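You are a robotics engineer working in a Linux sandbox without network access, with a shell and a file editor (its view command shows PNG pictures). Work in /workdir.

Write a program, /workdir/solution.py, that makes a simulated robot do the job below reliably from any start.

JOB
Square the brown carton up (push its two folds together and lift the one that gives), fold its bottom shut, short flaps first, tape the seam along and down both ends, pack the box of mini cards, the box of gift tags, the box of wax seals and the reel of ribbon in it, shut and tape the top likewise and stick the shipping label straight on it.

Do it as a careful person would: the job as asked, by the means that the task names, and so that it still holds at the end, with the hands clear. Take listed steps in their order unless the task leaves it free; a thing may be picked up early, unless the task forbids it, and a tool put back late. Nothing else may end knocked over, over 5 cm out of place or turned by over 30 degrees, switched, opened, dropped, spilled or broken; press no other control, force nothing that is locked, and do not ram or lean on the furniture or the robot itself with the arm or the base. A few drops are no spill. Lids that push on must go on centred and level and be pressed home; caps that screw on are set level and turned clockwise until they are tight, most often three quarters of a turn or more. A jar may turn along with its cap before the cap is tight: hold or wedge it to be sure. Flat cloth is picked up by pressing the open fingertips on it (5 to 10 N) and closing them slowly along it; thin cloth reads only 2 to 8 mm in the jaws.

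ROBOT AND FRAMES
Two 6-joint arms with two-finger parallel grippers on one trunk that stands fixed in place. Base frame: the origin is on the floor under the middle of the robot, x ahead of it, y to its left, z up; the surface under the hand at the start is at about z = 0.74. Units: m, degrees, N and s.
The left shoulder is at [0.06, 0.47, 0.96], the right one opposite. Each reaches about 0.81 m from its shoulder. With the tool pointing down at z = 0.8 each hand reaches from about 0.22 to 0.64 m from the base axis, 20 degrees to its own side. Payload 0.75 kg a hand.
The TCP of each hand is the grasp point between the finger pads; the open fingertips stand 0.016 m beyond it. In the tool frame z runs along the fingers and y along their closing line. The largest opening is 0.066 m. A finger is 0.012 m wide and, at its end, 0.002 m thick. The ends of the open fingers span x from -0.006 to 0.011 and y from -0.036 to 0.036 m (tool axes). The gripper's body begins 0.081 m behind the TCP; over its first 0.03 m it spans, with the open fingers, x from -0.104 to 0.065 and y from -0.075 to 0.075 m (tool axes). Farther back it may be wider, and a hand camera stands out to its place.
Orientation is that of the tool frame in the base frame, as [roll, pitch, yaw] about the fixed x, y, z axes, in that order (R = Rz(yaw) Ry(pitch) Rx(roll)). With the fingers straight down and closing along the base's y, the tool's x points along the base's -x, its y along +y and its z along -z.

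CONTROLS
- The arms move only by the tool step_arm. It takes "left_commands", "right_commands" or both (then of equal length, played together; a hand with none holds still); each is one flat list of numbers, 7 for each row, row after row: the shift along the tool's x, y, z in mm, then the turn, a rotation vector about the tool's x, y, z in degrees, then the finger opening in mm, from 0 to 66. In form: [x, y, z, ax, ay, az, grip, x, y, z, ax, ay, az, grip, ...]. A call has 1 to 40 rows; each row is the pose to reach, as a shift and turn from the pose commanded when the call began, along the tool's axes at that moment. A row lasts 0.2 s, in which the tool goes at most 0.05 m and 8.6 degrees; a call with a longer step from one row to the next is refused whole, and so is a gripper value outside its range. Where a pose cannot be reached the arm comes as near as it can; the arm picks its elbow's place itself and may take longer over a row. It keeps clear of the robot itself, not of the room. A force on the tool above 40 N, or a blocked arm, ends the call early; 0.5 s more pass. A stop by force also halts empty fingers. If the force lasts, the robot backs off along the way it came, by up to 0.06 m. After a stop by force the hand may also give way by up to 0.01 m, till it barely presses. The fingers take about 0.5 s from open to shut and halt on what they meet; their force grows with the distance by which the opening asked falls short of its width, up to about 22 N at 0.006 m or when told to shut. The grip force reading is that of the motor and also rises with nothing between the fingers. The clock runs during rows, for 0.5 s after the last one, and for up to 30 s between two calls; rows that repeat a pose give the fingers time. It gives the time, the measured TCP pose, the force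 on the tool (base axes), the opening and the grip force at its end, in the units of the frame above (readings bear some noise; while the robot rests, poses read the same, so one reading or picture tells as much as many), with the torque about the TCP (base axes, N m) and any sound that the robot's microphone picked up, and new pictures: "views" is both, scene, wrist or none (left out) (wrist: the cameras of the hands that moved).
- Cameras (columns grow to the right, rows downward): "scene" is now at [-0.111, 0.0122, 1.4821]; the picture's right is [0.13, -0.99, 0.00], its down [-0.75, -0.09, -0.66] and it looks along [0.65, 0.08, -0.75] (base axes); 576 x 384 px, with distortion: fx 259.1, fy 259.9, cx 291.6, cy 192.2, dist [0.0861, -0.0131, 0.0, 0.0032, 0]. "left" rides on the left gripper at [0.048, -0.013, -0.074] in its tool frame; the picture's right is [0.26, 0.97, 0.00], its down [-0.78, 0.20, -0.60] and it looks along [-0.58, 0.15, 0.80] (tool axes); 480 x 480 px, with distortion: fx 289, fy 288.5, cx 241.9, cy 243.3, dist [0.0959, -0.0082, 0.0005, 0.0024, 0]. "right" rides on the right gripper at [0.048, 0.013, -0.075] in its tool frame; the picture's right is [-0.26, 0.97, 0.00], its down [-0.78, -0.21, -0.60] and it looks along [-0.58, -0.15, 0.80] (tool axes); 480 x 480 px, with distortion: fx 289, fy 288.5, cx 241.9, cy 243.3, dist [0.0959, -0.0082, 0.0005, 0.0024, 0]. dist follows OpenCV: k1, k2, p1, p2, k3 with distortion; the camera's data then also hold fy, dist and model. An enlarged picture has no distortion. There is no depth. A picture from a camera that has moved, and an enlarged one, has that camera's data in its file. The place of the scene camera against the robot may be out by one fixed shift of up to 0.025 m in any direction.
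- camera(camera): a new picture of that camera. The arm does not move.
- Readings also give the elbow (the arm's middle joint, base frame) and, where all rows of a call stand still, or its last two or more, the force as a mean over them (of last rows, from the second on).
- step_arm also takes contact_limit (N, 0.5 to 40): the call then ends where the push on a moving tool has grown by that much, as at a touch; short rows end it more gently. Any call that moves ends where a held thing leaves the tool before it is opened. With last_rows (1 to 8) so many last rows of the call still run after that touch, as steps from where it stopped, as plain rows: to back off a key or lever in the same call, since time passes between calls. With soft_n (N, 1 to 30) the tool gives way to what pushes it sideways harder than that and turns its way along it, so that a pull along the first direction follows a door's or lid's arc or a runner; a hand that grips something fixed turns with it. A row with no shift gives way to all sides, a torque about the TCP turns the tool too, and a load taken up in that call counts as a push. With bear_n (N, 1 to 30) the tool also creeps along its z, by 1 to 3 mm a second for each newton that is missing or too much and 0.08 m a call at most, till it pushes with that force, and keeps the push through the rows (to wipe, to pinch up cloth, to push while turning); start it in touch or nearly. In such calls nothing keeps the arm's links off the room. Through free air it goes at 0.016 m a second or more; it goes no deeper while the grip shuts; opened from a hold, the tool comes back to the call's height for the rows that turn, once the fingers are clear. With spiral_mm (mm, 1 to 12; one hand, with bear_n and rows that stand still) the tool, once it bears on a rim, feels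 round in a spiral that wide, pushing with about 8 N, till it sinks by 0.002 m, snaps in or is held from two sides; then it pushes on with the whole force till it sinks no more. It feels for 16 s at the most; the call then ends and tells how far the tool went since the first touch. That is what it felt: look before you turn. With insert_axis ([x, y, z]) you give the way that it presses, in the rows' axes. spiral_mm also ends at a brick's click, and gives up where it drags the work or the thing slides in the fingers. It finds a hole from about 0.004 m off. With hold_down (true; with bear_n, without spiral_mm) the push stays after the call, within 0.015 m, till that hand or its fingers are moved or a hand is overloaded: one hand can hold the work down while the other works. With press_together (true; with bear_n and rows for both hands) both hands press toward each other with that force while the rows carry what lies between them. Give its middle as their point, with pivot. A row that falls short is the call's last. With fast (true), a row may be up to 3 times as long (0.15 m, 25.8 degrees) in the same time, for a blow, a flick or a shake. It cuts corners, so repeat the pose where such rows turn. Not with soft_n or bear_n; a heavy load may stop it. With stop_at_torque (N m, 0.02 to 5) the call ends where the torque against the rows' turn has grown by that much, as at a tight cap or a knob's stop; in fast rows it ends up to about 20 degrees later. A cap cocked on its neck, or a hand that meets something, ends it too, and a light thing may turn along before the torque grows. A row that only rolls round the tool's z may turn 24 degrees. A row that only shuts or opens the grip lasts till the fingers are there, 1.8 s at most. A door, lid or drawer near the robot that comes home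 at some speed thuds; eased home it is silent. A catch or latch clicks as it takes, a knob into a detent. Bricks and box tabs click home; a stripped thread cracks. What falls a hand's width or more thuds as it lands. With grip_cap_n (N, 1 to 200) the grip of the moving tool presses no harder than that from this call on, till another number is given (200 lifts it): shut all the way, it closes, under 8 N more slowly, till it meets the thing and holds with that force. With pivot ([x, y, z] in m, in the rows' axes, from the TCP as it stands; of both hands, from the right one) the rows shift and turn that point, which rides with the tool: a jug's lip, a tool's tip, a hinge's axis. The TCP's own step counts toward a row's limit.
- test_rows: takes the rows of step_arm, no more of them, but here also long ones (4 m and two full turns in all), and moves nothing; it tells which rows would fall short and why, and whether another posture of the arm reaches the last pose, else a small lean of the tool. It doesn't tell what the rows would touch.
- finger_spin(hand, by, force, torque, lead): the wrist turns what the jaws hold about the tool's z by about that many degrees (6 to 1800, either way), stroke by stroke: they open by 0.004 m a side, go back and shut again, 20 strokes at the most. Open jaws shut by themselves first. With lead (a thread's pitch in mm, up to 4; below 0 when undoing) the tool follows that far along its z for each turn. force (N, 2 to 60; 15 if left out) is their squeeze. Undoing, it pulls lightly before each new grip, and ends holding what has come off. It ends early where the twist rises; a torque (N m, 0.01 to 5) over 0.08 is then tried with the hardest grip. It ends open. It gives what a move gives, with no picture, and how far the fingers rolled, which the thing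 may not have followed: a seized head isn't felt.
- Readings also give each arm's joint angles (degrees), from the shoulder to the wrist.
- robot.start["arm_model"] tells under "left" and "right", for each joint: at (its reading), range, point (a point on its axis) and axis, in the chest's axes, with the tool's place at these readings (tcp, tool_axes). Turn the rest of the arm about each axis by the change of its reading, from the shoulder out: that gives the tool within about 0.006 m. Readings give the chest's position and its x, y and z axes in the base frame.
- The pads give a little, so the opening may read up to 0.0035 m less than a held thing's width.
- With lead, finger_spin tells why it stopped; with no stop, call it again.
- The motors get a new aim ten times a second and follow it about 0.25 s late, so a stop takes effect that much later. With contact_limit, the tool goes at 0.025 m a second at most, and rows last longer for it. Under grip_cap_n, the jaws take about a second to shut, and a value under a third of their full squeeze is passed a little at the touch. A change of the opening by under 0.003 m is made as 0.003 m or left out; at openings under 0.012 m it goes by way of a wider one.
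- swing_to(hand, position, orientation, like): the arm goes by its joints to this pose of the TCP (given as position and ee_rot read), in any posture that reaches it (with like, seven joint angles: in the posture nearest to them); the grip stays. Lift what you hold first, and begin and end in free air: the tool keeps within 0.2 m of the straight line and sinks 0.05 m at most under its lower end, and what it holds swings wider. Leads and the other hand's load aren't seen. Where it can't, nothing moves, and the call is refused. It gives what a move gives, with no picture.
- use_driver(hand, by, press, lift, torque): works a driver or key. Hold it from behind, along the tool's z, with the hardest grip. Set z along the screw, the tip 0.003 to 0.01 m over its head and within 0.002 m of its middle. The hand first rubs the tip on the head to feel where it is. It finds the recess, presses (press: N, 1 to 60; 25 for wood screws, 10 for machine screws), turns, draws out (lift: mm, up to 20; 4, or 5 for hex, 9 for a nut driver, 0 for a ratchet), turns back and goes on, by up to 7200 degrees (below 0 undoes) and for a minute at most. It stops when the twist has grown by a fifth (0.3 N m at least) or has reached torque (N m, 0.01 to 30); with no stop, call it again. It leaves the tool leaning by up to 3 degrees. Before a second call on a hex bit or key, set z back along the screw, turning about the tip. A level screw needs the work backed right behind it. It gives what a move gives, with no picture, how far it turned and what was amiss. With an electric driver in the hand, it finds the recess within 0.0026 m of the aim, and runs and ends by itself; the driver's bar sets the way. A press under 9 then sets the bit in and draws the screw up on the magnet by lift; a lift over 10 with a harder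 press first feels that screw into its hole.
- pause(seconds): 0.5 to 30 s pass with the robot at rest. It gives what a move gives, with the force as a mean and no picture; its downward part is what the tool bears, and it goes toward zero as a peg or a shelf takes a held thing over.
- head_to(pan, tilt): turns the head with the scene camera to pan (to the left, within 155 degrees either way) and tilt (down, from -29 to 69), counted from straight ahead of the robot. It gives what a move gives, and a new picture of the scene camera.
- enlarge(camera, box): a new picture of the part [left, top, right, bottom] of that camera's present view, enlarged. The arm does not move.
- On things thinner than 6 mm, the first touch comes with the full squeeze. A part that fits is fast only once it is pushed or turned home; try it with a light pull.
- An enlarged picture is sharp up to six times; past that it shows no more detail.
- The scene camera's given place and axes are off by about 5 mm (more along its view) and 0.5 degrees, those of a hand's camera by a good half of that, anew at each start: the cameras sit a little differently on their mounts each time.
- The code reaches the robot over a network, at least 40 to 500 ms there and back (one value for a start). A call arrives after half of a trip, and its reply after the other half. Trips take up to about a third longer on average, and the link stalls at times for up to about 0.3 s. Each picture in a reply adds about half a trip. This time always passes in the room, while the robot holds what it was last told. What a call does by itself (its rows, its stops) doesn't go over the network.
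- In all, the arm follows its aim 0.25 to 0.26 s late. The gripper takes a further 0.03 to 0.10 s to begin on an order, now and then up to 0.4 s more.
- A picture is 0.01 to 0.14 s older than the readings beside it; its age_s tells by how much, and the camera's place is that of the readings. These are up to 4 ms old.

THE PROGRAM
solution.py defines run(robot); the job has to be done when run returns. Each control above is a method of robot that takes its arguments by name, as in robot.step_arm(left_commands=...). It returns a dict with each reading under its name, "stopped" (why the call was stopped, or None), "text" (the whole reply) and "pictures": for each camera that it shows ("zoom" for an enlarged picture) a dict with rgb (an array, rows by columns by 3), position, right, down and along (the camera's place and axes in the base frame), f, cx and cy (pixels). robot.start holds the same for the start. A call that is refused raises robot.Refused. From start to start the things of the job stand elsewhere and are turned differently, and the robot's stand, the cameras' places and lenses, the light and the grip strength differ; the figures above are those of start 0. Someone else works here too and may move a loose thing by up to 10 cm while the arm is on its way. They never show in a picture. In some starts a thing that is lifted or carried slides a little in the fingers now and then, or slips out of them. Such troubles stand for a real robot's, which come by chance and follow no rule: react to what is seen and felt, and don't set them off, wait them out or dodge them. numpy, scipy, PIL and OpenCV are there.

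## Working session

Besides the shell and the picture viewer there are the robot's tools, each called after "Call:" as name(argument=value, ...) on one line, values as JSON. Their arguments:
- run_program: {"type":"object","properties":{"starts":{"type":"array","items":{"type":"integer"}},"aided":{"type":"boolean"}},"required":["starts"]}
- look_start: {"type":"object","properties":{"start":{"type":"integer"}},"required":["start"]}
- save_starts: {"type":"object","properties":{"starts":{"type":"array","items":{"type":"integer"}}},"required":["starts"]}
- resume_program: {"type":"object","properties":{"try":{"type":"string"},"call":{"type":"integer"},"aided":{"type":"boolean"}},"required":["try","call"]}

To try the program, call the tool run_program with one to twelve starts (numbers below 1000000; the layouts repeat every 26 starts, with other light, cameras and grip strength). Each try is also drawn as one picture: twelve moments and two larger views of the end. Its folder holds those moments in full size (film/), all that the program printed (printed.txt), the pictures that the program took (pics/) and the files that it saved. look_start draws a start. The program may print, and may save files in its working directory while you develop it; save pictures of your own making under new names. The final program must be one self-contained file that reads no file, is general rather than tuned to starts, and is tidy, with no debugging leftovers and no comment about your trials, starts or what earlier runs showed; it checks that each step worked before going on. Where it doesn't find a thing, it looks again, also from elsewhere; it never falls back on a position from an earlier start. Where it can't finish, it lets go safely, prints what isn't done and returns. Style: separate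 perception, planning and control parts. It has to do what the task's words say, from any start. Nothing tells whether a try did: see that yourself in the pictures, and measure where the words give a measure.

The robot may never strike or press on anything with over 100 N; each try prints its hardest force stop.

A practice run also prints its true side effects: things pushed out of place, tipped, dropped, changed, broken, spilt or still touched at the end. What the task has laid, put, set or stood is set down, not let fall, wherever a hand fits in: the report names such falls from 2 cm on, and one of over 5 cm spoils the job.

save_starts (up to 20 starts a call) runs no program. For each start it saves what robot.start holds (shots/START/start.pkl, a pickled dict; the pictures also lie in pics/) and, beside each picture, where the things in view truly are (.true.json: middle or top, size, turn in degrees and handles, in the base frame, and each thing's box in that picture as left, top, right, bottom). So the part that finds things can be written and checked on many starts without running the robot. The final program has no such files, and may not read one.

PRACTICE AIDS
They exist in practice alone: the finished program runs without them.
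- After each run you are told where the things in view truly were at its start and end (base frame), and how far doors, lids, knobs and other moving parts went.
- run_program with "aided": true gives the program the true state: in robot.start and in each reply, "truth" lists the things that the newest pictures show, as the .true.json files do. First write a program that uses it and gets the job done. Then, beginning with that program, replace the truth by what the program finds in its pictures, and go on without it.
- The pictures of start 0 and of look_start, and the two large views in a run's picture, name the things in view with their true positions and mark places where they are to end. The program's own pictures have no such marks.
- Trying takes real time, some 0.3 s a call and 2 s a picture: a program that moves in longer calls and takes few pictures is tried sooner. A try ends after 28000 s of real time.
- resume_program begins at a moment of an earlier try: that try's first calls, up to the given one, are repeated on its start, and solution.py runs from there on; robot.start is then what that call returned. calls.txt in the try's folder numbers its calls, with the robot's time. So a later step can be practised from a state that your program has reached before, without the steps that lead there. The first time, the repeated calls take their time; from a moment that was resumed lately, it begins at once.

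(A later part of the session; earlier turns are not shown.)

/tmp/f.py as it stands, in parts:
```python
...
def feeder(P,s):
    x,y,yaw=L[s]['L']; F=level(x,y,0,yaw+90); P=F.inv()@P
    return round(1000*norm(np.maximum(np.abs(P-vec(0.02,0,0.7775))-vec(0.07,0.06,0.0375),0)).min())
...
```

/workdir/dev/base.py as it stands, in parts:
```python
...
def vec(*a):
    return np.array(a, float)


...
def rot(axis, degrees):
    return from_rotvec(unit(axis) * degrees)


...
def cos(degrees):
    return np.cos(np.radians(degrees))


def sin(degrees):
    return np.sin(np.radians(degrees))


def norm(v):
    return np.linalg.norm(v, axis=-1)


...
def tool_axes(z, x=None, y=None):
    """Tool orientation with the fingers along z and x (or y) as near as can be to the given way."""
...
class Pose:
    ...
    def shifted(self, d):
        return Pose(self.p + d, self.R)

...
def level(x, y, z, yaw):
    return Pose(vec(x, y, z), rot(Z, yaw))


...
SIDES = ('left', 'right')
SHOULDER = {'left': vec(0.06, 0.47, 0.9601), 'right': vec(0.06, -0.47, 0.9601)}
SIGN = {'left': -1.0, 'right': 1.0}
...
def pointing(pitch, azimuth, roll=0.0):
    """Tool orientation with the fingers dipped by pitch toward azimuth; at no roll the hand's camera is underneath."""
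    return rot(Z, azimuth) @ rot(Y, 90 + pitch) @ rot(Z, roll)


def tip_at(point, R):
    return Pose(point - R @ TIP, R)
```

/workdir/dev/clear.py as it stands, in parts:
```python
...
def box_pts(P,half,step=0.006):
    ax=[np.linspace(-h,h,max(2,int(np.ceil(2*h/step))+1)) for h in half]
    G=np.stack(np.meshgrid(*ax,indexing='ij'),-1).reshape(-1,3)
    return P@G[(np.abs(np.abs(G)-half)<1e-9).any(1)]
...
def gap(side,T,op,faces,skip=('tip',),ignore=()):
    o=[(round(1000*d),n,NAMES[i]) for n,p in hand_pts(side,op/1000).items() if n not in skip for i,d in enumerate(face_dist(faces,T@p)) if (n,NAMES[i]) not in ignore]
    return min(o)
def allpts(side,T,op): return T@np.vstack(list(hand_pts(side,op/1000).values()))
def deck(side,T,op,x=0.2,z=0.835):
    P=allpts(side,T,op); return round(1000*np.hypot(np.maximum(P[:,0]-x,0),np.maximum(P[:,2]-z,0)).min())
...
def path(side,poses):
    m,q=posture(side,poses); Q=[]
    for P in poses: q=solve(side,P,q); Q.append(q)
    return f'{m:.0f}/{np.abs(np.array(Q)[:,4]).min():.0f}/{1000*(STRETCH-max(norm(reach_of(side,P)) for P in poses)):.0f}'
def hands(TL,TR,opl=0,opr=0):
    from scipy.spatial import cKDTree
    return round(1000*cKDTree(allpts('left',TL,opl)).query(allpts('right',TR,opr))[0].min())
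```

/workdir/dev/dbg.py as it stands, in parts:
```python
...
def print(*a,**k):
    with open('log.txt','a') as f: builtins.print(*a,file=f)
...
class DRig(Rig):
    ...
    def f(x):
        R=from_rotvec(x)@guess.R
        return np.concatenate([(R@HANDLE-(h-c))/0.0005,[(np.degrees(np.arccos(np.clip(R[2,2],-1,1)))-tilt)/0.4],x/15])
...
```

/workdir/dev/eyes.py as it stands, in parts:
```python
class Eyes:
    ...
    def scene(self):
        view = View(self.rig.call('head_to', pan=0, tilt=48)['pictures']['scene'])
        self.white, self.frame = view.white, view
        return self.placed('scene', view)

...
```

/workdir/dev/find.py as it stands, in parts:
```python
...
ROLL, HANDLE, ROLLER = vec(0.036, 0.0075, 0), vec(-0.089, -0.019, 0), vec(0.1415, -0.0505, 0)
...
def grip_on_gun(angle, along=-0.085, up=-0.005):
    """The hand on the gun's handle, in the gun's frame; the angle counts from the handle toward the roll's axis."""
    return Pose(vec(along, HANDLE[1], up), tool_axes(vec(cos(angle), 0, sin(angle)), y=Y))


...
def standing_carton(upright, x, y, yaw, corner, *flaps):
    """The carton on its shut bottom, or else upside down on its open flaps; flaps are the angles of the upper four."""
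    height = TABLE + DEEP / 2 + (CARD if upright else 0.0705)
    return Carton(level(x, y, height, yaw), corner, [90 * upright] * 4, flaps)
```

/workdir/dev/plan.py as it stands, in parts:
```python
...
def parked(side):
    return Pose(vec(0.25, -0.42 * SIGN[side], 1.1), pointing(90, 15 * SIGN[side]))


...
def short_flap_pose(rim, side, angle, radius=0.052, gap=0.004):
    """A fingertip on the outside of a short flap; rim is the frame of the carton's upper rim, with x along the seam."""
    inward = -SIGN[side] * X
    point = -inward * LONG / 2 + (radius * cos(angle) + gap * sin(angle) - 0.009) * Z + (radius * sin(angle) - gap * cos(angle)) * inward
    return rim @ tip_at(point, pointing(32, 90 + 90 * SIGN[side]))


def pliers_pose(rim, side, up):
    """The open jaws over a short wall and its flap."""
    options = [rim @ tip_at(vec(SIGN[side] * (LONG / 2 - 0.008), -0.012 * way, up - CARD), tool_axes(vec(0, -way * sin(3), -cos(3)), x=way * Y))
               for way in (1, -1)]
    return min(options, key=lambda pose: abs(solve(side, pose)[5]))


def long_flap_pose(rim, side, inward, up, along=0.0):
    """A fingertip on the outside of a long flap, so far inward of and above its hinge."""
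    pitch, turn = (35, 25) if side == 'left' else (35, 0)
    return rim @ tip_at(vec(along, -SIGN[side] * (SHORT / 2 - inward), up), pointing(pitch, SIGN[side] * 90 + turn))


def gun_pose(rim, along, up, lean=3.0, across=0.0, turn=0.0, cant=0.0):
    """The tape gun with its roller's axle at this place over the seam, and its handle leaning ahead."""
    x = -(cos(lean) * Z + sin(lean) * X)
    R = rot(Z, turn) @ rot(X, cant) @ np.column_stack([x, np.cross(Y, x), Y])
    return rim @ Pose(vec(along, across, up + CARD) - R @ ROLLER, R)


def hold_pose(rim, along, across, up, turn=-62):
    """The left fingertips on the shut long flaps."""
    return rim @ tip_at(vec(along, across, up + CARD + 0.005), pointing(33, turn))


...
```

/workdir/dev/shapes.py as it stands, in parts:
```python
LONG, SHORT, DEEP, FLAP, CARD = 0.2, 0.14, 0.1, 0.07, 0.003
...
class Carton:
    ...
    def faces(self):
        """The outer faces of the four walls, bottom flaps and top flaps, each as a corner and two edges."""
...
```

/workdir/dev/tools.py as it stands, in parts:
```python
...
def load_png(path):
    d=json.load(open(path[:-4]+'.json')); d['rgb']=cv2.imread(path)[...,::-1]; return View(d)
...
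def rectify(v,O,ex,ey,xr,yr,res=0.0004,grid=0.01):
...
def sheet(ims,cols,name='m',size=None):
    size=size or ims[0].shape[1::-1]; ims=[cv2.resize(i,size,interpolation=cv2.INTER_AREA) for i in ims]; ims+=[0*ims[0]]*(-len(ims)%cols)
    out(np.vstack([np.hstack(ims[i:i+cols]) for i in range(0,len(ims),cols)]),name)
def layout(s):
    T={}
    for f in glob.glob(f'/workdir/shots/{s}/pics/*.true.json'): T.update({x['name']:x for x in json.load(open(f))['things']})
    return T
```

View /workdir/out/m.png

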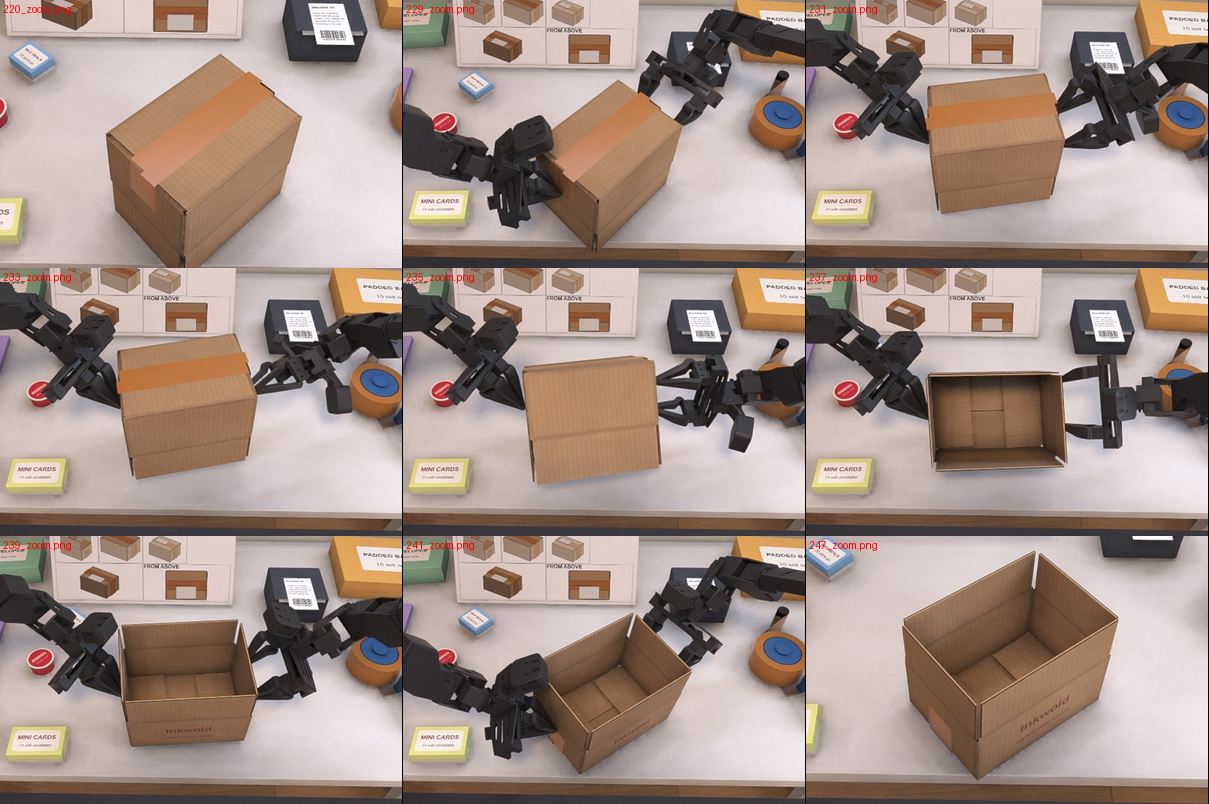

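```bash
cd /workdir
cat >> dev/plan.py <<'E'


def spread_pose(rim, side, long, angle, gap=0.005, radius=0.05):
    """A fingertip on the inside of a short or long flap that leans outward by angle."""
    out = SIGN[side] * (-Y if long else X)
    point = out * (SHORT if long else LONG) / 2 + rot(np.cross(Z, out), angle) @ (radius * Z - gap * out)
    pitch, turn = {'left': ((68, 0), (62, -20)), 'right': ((68, 180), (62, 90))}[side][long]
    return rim @ tip_at(point, pointing(pitch, turn))
E
cat > /tmp/g.py <<'E'
exec(open('/tmp/f.py').read().split('AX=')[0])
rimp=level(0.365,-0.04,0.843,-50)
for long in (0,1):
    A=[(0,0.025)]+[(a,0.005) for a in range(0,106,15)]
    W={s:[spread_pose(rimp,s,long,a,g) for a,g in A] for s in SIDES}
    print(long,[path(s,W[s]) for s in SIDES],'hands',[hands(a,b) for a,b in zip(*W.values())],'deck',[min(deck(s,T,0) for T in W[s]) for s in SIDES])
    for s in SIDES:
        print(s,[gap(s,T,0,standing_carton(True,0.365,-0.04,-50,90,*((-a,-30)*2 if long else (0,-a)*2)).faces()) for T,(a,g) in zip(W[s],A)])
# packing
for lf in (-45,-55):
  F=standing_carton(True,0.365,-0.04,-50,90,lf,-30,lf,-30).faces()
  for way in (1,-1):
    for name,x,y,ztip,op in (('cards',-0.02,0,0.022,66),('tags',0.038,0,0.018,56),('wax',0,0.031,0.052,60),('reel',0,-0.033,0.052,64)):
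        best=[]
        for tilt in range(-20,21,5):
          for dy in (-0.01,0,0.01):
            R=tool_axes(vec(0,way*sin(tilt),-cos(tilt)),x=way*Y)
            T=rimp@tip_at(vec(x,y+dy,ztip-0.103),R)
            best.append((gap('left',T,op,F[:4].tolist() and np.vstack([F[:4],F[8:]]),()),tilt,dy,path('left',[T.shifted(0.2*Z),T])))
        best.sort(key=lambda b:-b[0][0]); print(lf,way,name,best[0],[b for b in best if b[1]==0 and b[2]==0][0])
E
python3 /tmp/g.py
```

```text
0 ['48/29/135', '29/73/68'] hands [38, 78, 105, 130, 152, 170, 182, 188, 187] deck [54, 216]
left [(9, 'finger', 'topL'), (9, 'finger', 'topL'), (10, 'finger', 'topL'), (11, 'finger', 'topL'), (15, 'finger', 'topL'), (21, 'finger', 'topL'), (27, 'finger', 'topL'), (32, 'finger', 'topL'), (37, 'finger', 'topL')]
right [(9, 'finger', 'topR'), (9, 'finger', 'topR'), (10, 'finger', 'topR'), (11, 'finger', 'topR'), (15, 'finger', 'topR'), (21, 'finger', 'topR'), (27, 'finger', 'topR'), (32, 'finger', 'topR'), (37, 'finger', 'topR')]
1 ['33/39/89', '52/21/189'] hands [19, 58, 75, 96, 116, 132, 144, 149, 148] deck [168, 49]
left [(11, 'finger', 'topF'), (2, 'finger', 'topF'), (5, 'finger', 'topF'), (7, 'finger', 'topF'), (12, 'finger', 'topF'), (17, 'finger', 'topF'), (22, 'finger', 'topF'), (27, 'finger', 'topF'), (26, 'finger', 'topF')]
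right [(6, 'finger', 'topB'), (9, 'finger', 'topB'), (8, 'finger', 'topB'), (9, 'finger', 'topB'), (11, 'finger', 'topB'), (16, 'finger', 'topB'), (22, 'finger', 'topB'), (27, 'finger', 'topB'), (32, 'finger', 'topB')]
-45 1 cards ((9, 'cube', 'botF'), -5, 0, '-28/72/-14') ((1, 'd405', 'botB'), 0, 0, '-33/73/-17')
-45 1 tags ((1, 'rail', 'botR'), 0, 0.01, '-136/82/-68') ((0, 'd405', 'botB'), 0, 0, '-139/82/-69')
-45 1 wax ((24, 'cube', 'botF'), 5, 0, '-88/84/-44') ((16, 'cube', 'botF'), 0, 0, '-84/82/-42')
-45 1 reel ((34, 'cube', 'botF'), -15, 0, '-81/80/-41') ((16, 'd405', 'botB'), 0, 0, '-104/85/-52')
-45 -1 cards ((9, 'cube', 'botB'), -5, 0, '-38/75/-19') ((1, 'd405', 'botF'), 0, 0, '-32/73/-16')
-45 -1 tags ((1, 'rail', 'botR'), 0, -0.01, '-140/82/-70') ((0, 'd405', 'botF'), 0, 0, '-137/82/-69')
-45 -1 wax ((33, 'd405', 'botF'), -10, -0.01, '-94/87/-47') ((15, 'd405', 'botF'), 0, 0, '-83/82/-42')
-45 -1 reel ((23, 'd405', 'botF'), 5, 0.01, '-91/83/-46') ((14, 'cube', 'botB'), 0, 0, '-102/85/-51')
-55 1 cards ((14, 'd405', 'botB'), -5, -0.01, '-30/72/-15') ((7, 'd405', 'botB'), 0, 0, '-33/73/-17')
-55 1 tags ((1, 'rail', 'botR'), 0, 0, '-139/82/-69') ((1, 'rail', 'botR'), 0, 0, '-139/82/-69')
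-55 1 wax ((30, 'd405', 'botB'), 5, -0.01, '-91/85/-45') ((20, 'cube', 'botF'), 0, 0, '-84/82/-42')
-55 1 reel ((36, 'cube', 'botF'), -10, 0.01, '-86/82/-43') ((19, 'finger', 'botB'), 0, 0, '-104/85/-52')
-55 -1 cards ((14, 'd405', 'botF'), -5, 0.01, '-34/74/-17') ((7, 'd405', 'botF'), 0, 0, '-32/73/-16')
-55 -1 tags ((1, 'rail', 'botR'), 0, -0.01, '-140/82/-70') ((1, 'rail', 'botR'), 0, 0, '-137/82/-69')
-55 -1 wax ((35, 'cube', 'botB'), -10, -0.01, '-94/87/-47') ((21, 'd405', 'botF'), 0, 0, '-83/82/-42')
-55 -1 reel ((31, 'd405', 'botF'), 5, 0.01, '-91/83/-46') ((19, 'cube', 'botB'), 0, 0, '-102/85/-51')
```

```bash
cd /workdir && cat > /tmp/site.py <<'E'
exec(open('/tmp/f.py').read().split('AX=')[0])
ROLLER_=ROLLER
_a=np.radians(np.arange(0,360,15))
GUN=np.vstack([box_pts(Pose(vec(-0.089,-0.019,0)),vec(0.065,0.011,0.016),0.02)]+[np.column_stack([c[0]+r*np.cos(_a),c[1]+r*np.sin(_a),0*_a+z]) for c,r in (((0.036,0.0075),0.055),(ROLLER,0.012),(ROLLER+(-0.011,0.028,0),0.003)) for z in (-0.029,0,0.026)])
PL=[(0,0.05,3,-0.11),(-0.15,0.05,3,-0.06),(-0.145,0.02,5),(-0.14,-0.052,5),(-0.115,-0.052,5),(-0.068,-0.052,5),(-0.068,-0.012,5),(-0.088,0.026),(-0.05,-0.01),(0.1,-0.01),(0.104,0.016),(0.11,0.018,20),(0.118,0.018,45),(0.128,0.014,70),(0.126,-0.018,70),(0.094,-0.018,70),(0.094,-0.036,70),(0.1,-0.042,45),(0.1,-0.048,28),(0.145,-0.048,25),(0.16,0.08,3)]
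def dk(P): return round(1000*np.hypot(np.maximum(P[:,0]-0.2,0),np.maximum(P[:,2]-0.835,0)).min())
def ev(x,y,yaw,z=0.843,psi=43):
    r=level(x,y,z,yaw); G=[gun_pose(r,*p) for p in PL]; T=[g@grip_on_gun(psi,-0.078) for g in G]
    GP=np.vstack([g@GUN for g in G]); HP=np.vstack([allpts('right',t,0.022)[::5] for t in T]); AP=np.vstack([GP,HP])
    H=[hold_pose(r,0.045,0,0.052),hold_pose(r,0.045,0,0),hold_pose(r,0,0.055,0,-75)]
    SF={s:[short_flap_pose(r,s,a) for a in (-30,0,45,88)] for s in SIDES}
    LF={s:[long_flap_pose(r,s,*p) for p in ((-0.066,0.033),(0.014,0.052),(0.044,0.0))] for s in SIDES}
    PP={s:[pliers_pose(r,s,u) for u in (0.1,-0.036)] for s in SIDES}
    d=norm((r.p-SHOULDER['left'])[:2])
    return f"{x,y,yaw} dL {d:.3f} gun {path('right',T)} deck {dk(GP)},{dk(HP)} feed {[feeder(AP,s) for s in (6,22,23)]} hold {path('left',H)} SF {[path(s,SF[s]) for s in SIDES]} dk {min(deck('left',t,0) for t in SF['left'])} LF {[path(s,LF[s]) for s in SIDES]} dk {min(deck('right',t,0) for t in LF['right'])} PL {[path(s,PP[s]) for s in SIDES]}"
if __name__=='__main__':
  print(ev(0.355,-0.04,-50,0.9105))
  for x,y in ((0.365,-0.04),(0.345,-0.02),(0.345,0.0),(0.36,0.0),(0.345,0.02),(0.33,0.0)):
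    for yaw in (-45,-55,-65): print(ev(x,y,yaw))
E
python3 /tmp/site.py
```

```text
(0.355, -0.04, -50) dL 0.589 gun 37/48/26 deck 41,237 feed [58, 96, 87] hold 23/63/39 SF ['47/15/227', '29/85/58'] dk 79 LF ['27/65/45', '38/21/257'] dk 87 PL ['30/72/34', '31/70/26']
(0.365, -0.04, -45) dL 0.594 gun 22/34/64 deck 16,172 feed [36, 52, 45] hold 20/55/57 SF ['42/25/222', '15/87/32'] dk 34 LF ['25/56/72', '31/19/267'] dk 46 PL ['30/63/55', '27/63/40']
(0.365, -0.04, -55) dL 0.594 gun 35/36/46 deck 28,180 feed [31, 72, 60] hold 10/66/21 SF ['43/19/233', '25/76/83'] dk 39 LF ['13/68/20', '37/28/254'] dk 39 PL ['31/63/59', '30/61/55']
(0.365, -0.04, -65) dL 0.594 gun 31/25/16 deck 52,191 feed [34, 101, 83] hold -38/79/-19 SF ['43/20/232', '31/67/136'] dk 49 LF ['-62/80/-31', '42/36/232'] dk 30 PL ['31/63/58', '33/58/69']
(0.345, -0.02, -45) dL 0.567 gun 26/36/63 deck 4,167 feed [45, 65, 58] hold 25/53/85 SF ['42/28/248', '18/84/42'] dk 14 LF ['30/55/99', '34/21/259'] dk 32 PL ['35/59/80', '27/64/39']
(0.345, -0.02, -55) dL 0.567 gun 38/32/33 deck 18,172 feed [41, 85, 74] hold 17/63/49 SF ['38/22/260', '26/74/94'] dk 33 LF ['20/65/47', '41/31/242'] dk 21 PL ['36/59/84', '30/61/54']
(0.345, -0.02, -65) dL 0.567 gun 4/22/2 deck 35,181 feed [42, 115, 99] hold 6/74/9 SF ['38/22/259', '32/64/146'] dk 36 LF ['-7/76/-4', '43/39/219'] dk 15 PL ['36/59/84', '33/59/68']
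(0.345, 0.0, -45) dL 0.550 gun 26/38/46 deck 4,167 feed [44, 64, 52] hold 27/53/99 SF ['38/28/267', '16/84/34'] dk 14 LF ['32/56/108', '38/21/240'] dk 32 PL ['38/56/97', '24/66/25']
(0.345, 0.0, -55) dL 0.550 gun 31/31/15 deck 18,172 feed [44, 83, 74] hold 20/63/60 SF ['34/24/277', '24/73/86'] dk 33 LF ['22/66/56', '44/31/224'] dk 21 PL ['39/56/100', '27/63/40']
(0.345, 0.0, -65) dL 0.550 gun -31/20/-16 deck 35,181 feed [51, 112, 99] hold 10/74/21 SF ['34/24/276', '30/63/135'] dk 36 LF ['7/76/6', '41/39/200'] dk 15 PL ['38/56/99', '30/61/54']
(0.36, 0.0, -45) dL 0.558 gun 23/38/44 deck 15,170 feed [44, 54, 51] hold 25/55/88 SF ['38/27/261', '12/86/20'] dk 29 LF ['29/57/94', '39/19/234'] dk 46 PL ['37/57/90', '22/68/16']
(0.36, 0.0, -55) dL 0.558 gun 26/32/13 deck 25,178 feed [45, 73, 64] hold 17/65/48 SF ['35/23/270', '22/75/72'] dk 36 LF ['19/67/43', '43/29/218'] dk 34 PL ['37/58/93', '25/65/31']
(0.36, 0.0, -65) dL 0.558 gun -36/21/-18 deck 47,188 feed [48, 99, 87] hold 6/76/9 SF ['36/24/267', '29/64/122'] dk 45 LF ['-15/78/-7', '40/38/195'] dk 26 PL ['37/57/92', '28/63/45']
(0.345, 0.02, -45) dL 0.533 gun 25/39/29 deck 4,167 feed [44, 64, 45] hold 29/54/112 SF ['34/29/285', '13/84/24'] dk 14 LF ['33/57/116', '42/21/222'] dk 32 PL ['41/54/113', '20/70/11']
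(0.345, 0.02, -55) dL 0.533 gun -4/29/-2 deck 18,172 feed [44, 83, 73] hold 22/64/71 SF ['30/25/295', '22/73/77'] dk 33 LF ['24/66/65', '41/31/205'] dk 21 PL ['41/54/116', '24/66/26']
(0.345, 0.02, -65) dL 0.533 gun -67/19/-33 deck 35,181 feed [52, 110, 99] hold 13/74/32 SF ['31/26/292', '29/62/123'] dk 36 LF ['11/76/15', '38/39/180'] dk 15 PL ['41/54/115', '27/64/40']
(0.33, 0.0, -45) dL 0.542 gun 28/38/48 deck 0,164 feed [44, 73, 56] hold 29/52/110 SF ['37/30/272', '19/82/47'] dk 4 LF ['34/54/122', '37/23/246'] dk 19 PL ['39/55/103', '26/65/34']
(0.33, 0.0, -55) dL 0.542 gun 35/29/18 deck 9,168 feed [44, 94, 84] hold 22/62/73 SF ['33/25/284', '26/71/100'] dk 18 LF ['25/64/69', '44/32/228'] dk 13 PL ['40/55/107', '29/62/49']
(0.33, 0.0, -65) dL 0.542 gun -29/19/-14 deck 24,175 feed [55, 125, 111] hold 13/72/33 SF ['33/25/284', '32/62/147'] dk 33 LF ['12/74/19', '41/40/203'] dk 13 PL ['40/55/107', '32/60/63']
```

```bash
cd /workdir && python3 - <<'E'
exec(open('/workdir/dev/tools.py').read())
import collections
D=collections.defaultdict(list)
for s in range(26):
    for n,t in layout(s).items():
        if 'carton' not in n: D[n].append((s,t))
for n,v in D.items():
    c=np.array([t.get('centre') or t.get('top') for s,t in v]); print(n,len(v),c.min(0),c.max(0),v[0][1].get('size'),{k:x for k,x in v[0][1].items() if k not in('centre','size','name','box','handles')})
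E
cat dev/camera.py; ls shots/0/pics
```

```text
box of mini cards 26 [ 0.299 -0.114  0.757] [0.629 0.36  0.757] [0.095, 0.056, 0.034] {'yaw': 94.0, 'tilt': 0, 'foot_top_z': [0.74, 0.774]}
box of gift tags 26 [0.315 0.011 0.754] [0.63  0.415 0.754] [0.085, 0.046, 0.028] {'yaw': 62.0, 'tilt': 0, 'foot_top_z': [0.74, 0.768]}
box of wax seals 26 [0.334 0.007 0.755] [0.621 0.419 0.755] [0.06, 0.05, 0.03] {'yaw': -81.0, 'tilt': 0, 'foot_top_z': [0.74, 0.77]}
reel of ribbon 26 [ 0.313 -0.03   0.754] [0.664 0.381 0.754] [0.054, 0.054, 0.028] {'yaw': -16.0, 'tilt': 0, 'foot_top_z': [0.74, 0.768]}
shipping label 26 [ 0.499 -0.349  0.815] [ 0.761 -0.114  0.815] [0.06, 0.1, 0.0] {'yaw': -82.0, 'tilt': 0, 'foot_top_z': [0.814, 0.816]}
blue tape gun 10 [ 0.41  -0.503  0.769] [ 0.563 -0.315  0.769] [0.307, 0.125, 0.058] {'yaw': 9.0, 'tilt': 0, 'foot_top_z': [0.74, 0.798]}
pack of tissue paper 12 [0.485 0.35  0.748] [0.585 0.55  0.748] [0.26, 0.13, 0.016] {'yaw': 2.0, 'tilt': 0, 'foot_top_z': [0.74, 0.756]}
label feeder 4 [ 0.531 -0.314  0.777] [ 0.686 -0.22   0.777] [0.12, 0.118, 0.075] {'yaw': -87.0, 'tilt': 0, 'foot_top_z': [0.74, 0.815]}
class View:
    """A picture with its camera; light, warm and tint are its colours, counted from the table's white."""

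    def __init__(self, picture, white=None):
        self.rgb = np.asarray(picture['rgb'])
        axes = np.column_stack([picture['right'], picture['down'], picture['along']])
        self.pose = Pose(picture['position'], Rotation.from_matrix(axes).as_matrix())
        self.K = np.array([[picture['f'], 0, picture['cx']], [0, picture.get('fy', picture['f']), picture['cy']], [0, 0, 1]])
        self.dist = np.array(picture.get('dist', np.zeros(5)), float)
        r, g, b = cv2.split(np.log(cv2.GaussianBlur(self.rgb.astype(np.float32), (0, 0), 0.7) + 3))
        self.colours = np.dstack([(r + g + b) / 3, r - b, g - (r + b) / 2])
        self.white = self.table_white() if white is None else white
        self.colours -= self.white
        self.light, self.warm, self.tint = cv2.split(self.colours)

    def table_white(self):
        grid = np.stack(np.meshgrid(np.linspace(0.28, 0.7, 40), np.linspace(-0.45, 0.45, 60), [TABLE]), -1)
        seen = self.sample(self.colours, self.project(grid.reshape(-1, 3)))
        seen = seen[np.isfinite(seen[:, 0])]
        return np.median(seen[seen[:, 0] >= np.percentile(seen[:, 0], 60)], 0) if len(seen) > 20 else np.float32([5.3, 0, 0])

    @staticmethod
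    def sample(image, pixels):
        px = np.asarray(pixels, np.float32)
        where = (px[..., 1].ravel(), px[..., 0].ravel())
        planes = [map_coordinates(p, where, order=1, cval=np.nan) for p in np.moveaxis(np.atleast_3d(image), 2, 0)]
        return np.stack(planes, -1).reshape(px.shape[:-1] + image.shape[2:])

    def project(self, points):
        P = self.pose.inv() @ np.asarray(points, float)
        depth = np.maximum(P[..., 2], 1e-4)
        x, y = P[..., 0] / depth, P[..., 1] / depth
        k1, k2, p1, p2, k3 = self.dist
        r2 = np.minimum(x * x + y * y, 4.0)
        gain = 1 + r2 * (k1 + r2 * (k2 + r2 * k3))
        u = x * gain + 2 * p1 * x * y + p2 * (r2 + 2 * x * x)
        v = y * gain + p1 * (r2 + 2 * y * y) + 2 * p2 * x * y
        return np.stack([self.K[0, 0] * u + self.K[0, 2], self.K[1, 1] * v + self.K[1, 2]], -1)

    def rays(self, pixels):
        px = np.asarray(pixels, float)
        xy = cv2.undistortPoints(px.reshape(-1, 1, 2), self.K, self.dist).reshape(-1, 2)
        d = np.column_stack([xy, np.ones(len(xy))]) @ self.pose.R.T
        return (d / np.linalg.norm(d, axis=1, keepdims=True)).reshape(px.shape[:-1] + (3,))

    def on_plane(self, pixels, point, normal=Z):
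        d = self.rays(pixels)
        return self.pose.p + d * (((point - self.pose.p) @ normal) / (d @ normal))[..., None]

    def at_height(self, pixels, z):
        return self.on_plane(pixels, z * Z)

    def scale(self, points):
        """Pixels to the metre at these points."""
        return self.K[0, 0] / np.maximum((np.asarray(points) - self.pose.p) @ self.pose.R[:, 2], 0.02)


def card_like(colours):
    """How much each colour looks like brown card or the tape on it, from 0 to 1."""
    light, warm, tint = np.moveaxis(np.nan_to_num(colours), -1, 0)
    return ramp(warm, 0.12, 0.40) * ramp(np.abs(tint - 0.03), 0.16, 0.10) * ramp(light, -2.0, -1.6)


def table_like(colours):
    light, warm, tint = np.moveaxis(np.nan_to_num(colours, nan=-2), -1, 0)
    return ramp(np.abs(warm), 0.25, 0.12) * ramp(np.abs(tint), 0.12, 0.06) * ramp(light, -0.7, -0.4)


def hue_like(colours, hue, strength):
    """How much each colour is of this hue (degrees; red-brown 0, green 90, blue 180) and at least about this strong."""
    light, warm, tint = np.moveaxis(np.nan_to_num(colours), -1, 0)
    off = np.abs(wrap(np.degrees(np.arctan2(1.155 * tint, warm)) - hue))
    return ramp(np.hypot(warm, 1.155 * tint), 0.5 * strength, 1.5 * strength) * ramp(off, 24, 14) * ramp(light, -2.2, -1.8)


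000_left.json
000_left.png
000_left.true.json
000_right.json
000_right.png
000_right.true.json
000_scene.json
000_scene.png
000_scene.true.json
```

```bash
cd /workdir && python3 - <<'E'
exec(open('/workdir/dev/tools.py').read())
ims=[]
for s in (0,1,2,3,4,5,9,11,17,19,21,24):
    v=load_png(glob.glob(f'shots/{s}/pics/*scene.png')[0])
    im=rectify(v,vec(0,0,0.75),-Y,X,(-0.7,0.35),(0.17,0.95),0.0026,0)
    def uv(p): return (int((-p[1]+0.7)/0.0026),int((0.95-p[0])/0.0026))
    cv2.circle(im,uv((0.06,0.47)),int(0.57/0.0026),(0,160,0),1)
    C=level(0.35,0,0,-51); cv2.polylines(im,[np.array([uv(C@vec(a*0.103,b*0.073,0)) for a,b in((1,1),(1,-1),(-1,-1),(-1,1))])],True,(255,0,0),1)
    cv2.putText(im,str(s),(5,20),0,0.7,(255,0,0),2); ims.append(im)
sheet(ims,4)
E
```

```text
(no output)
```

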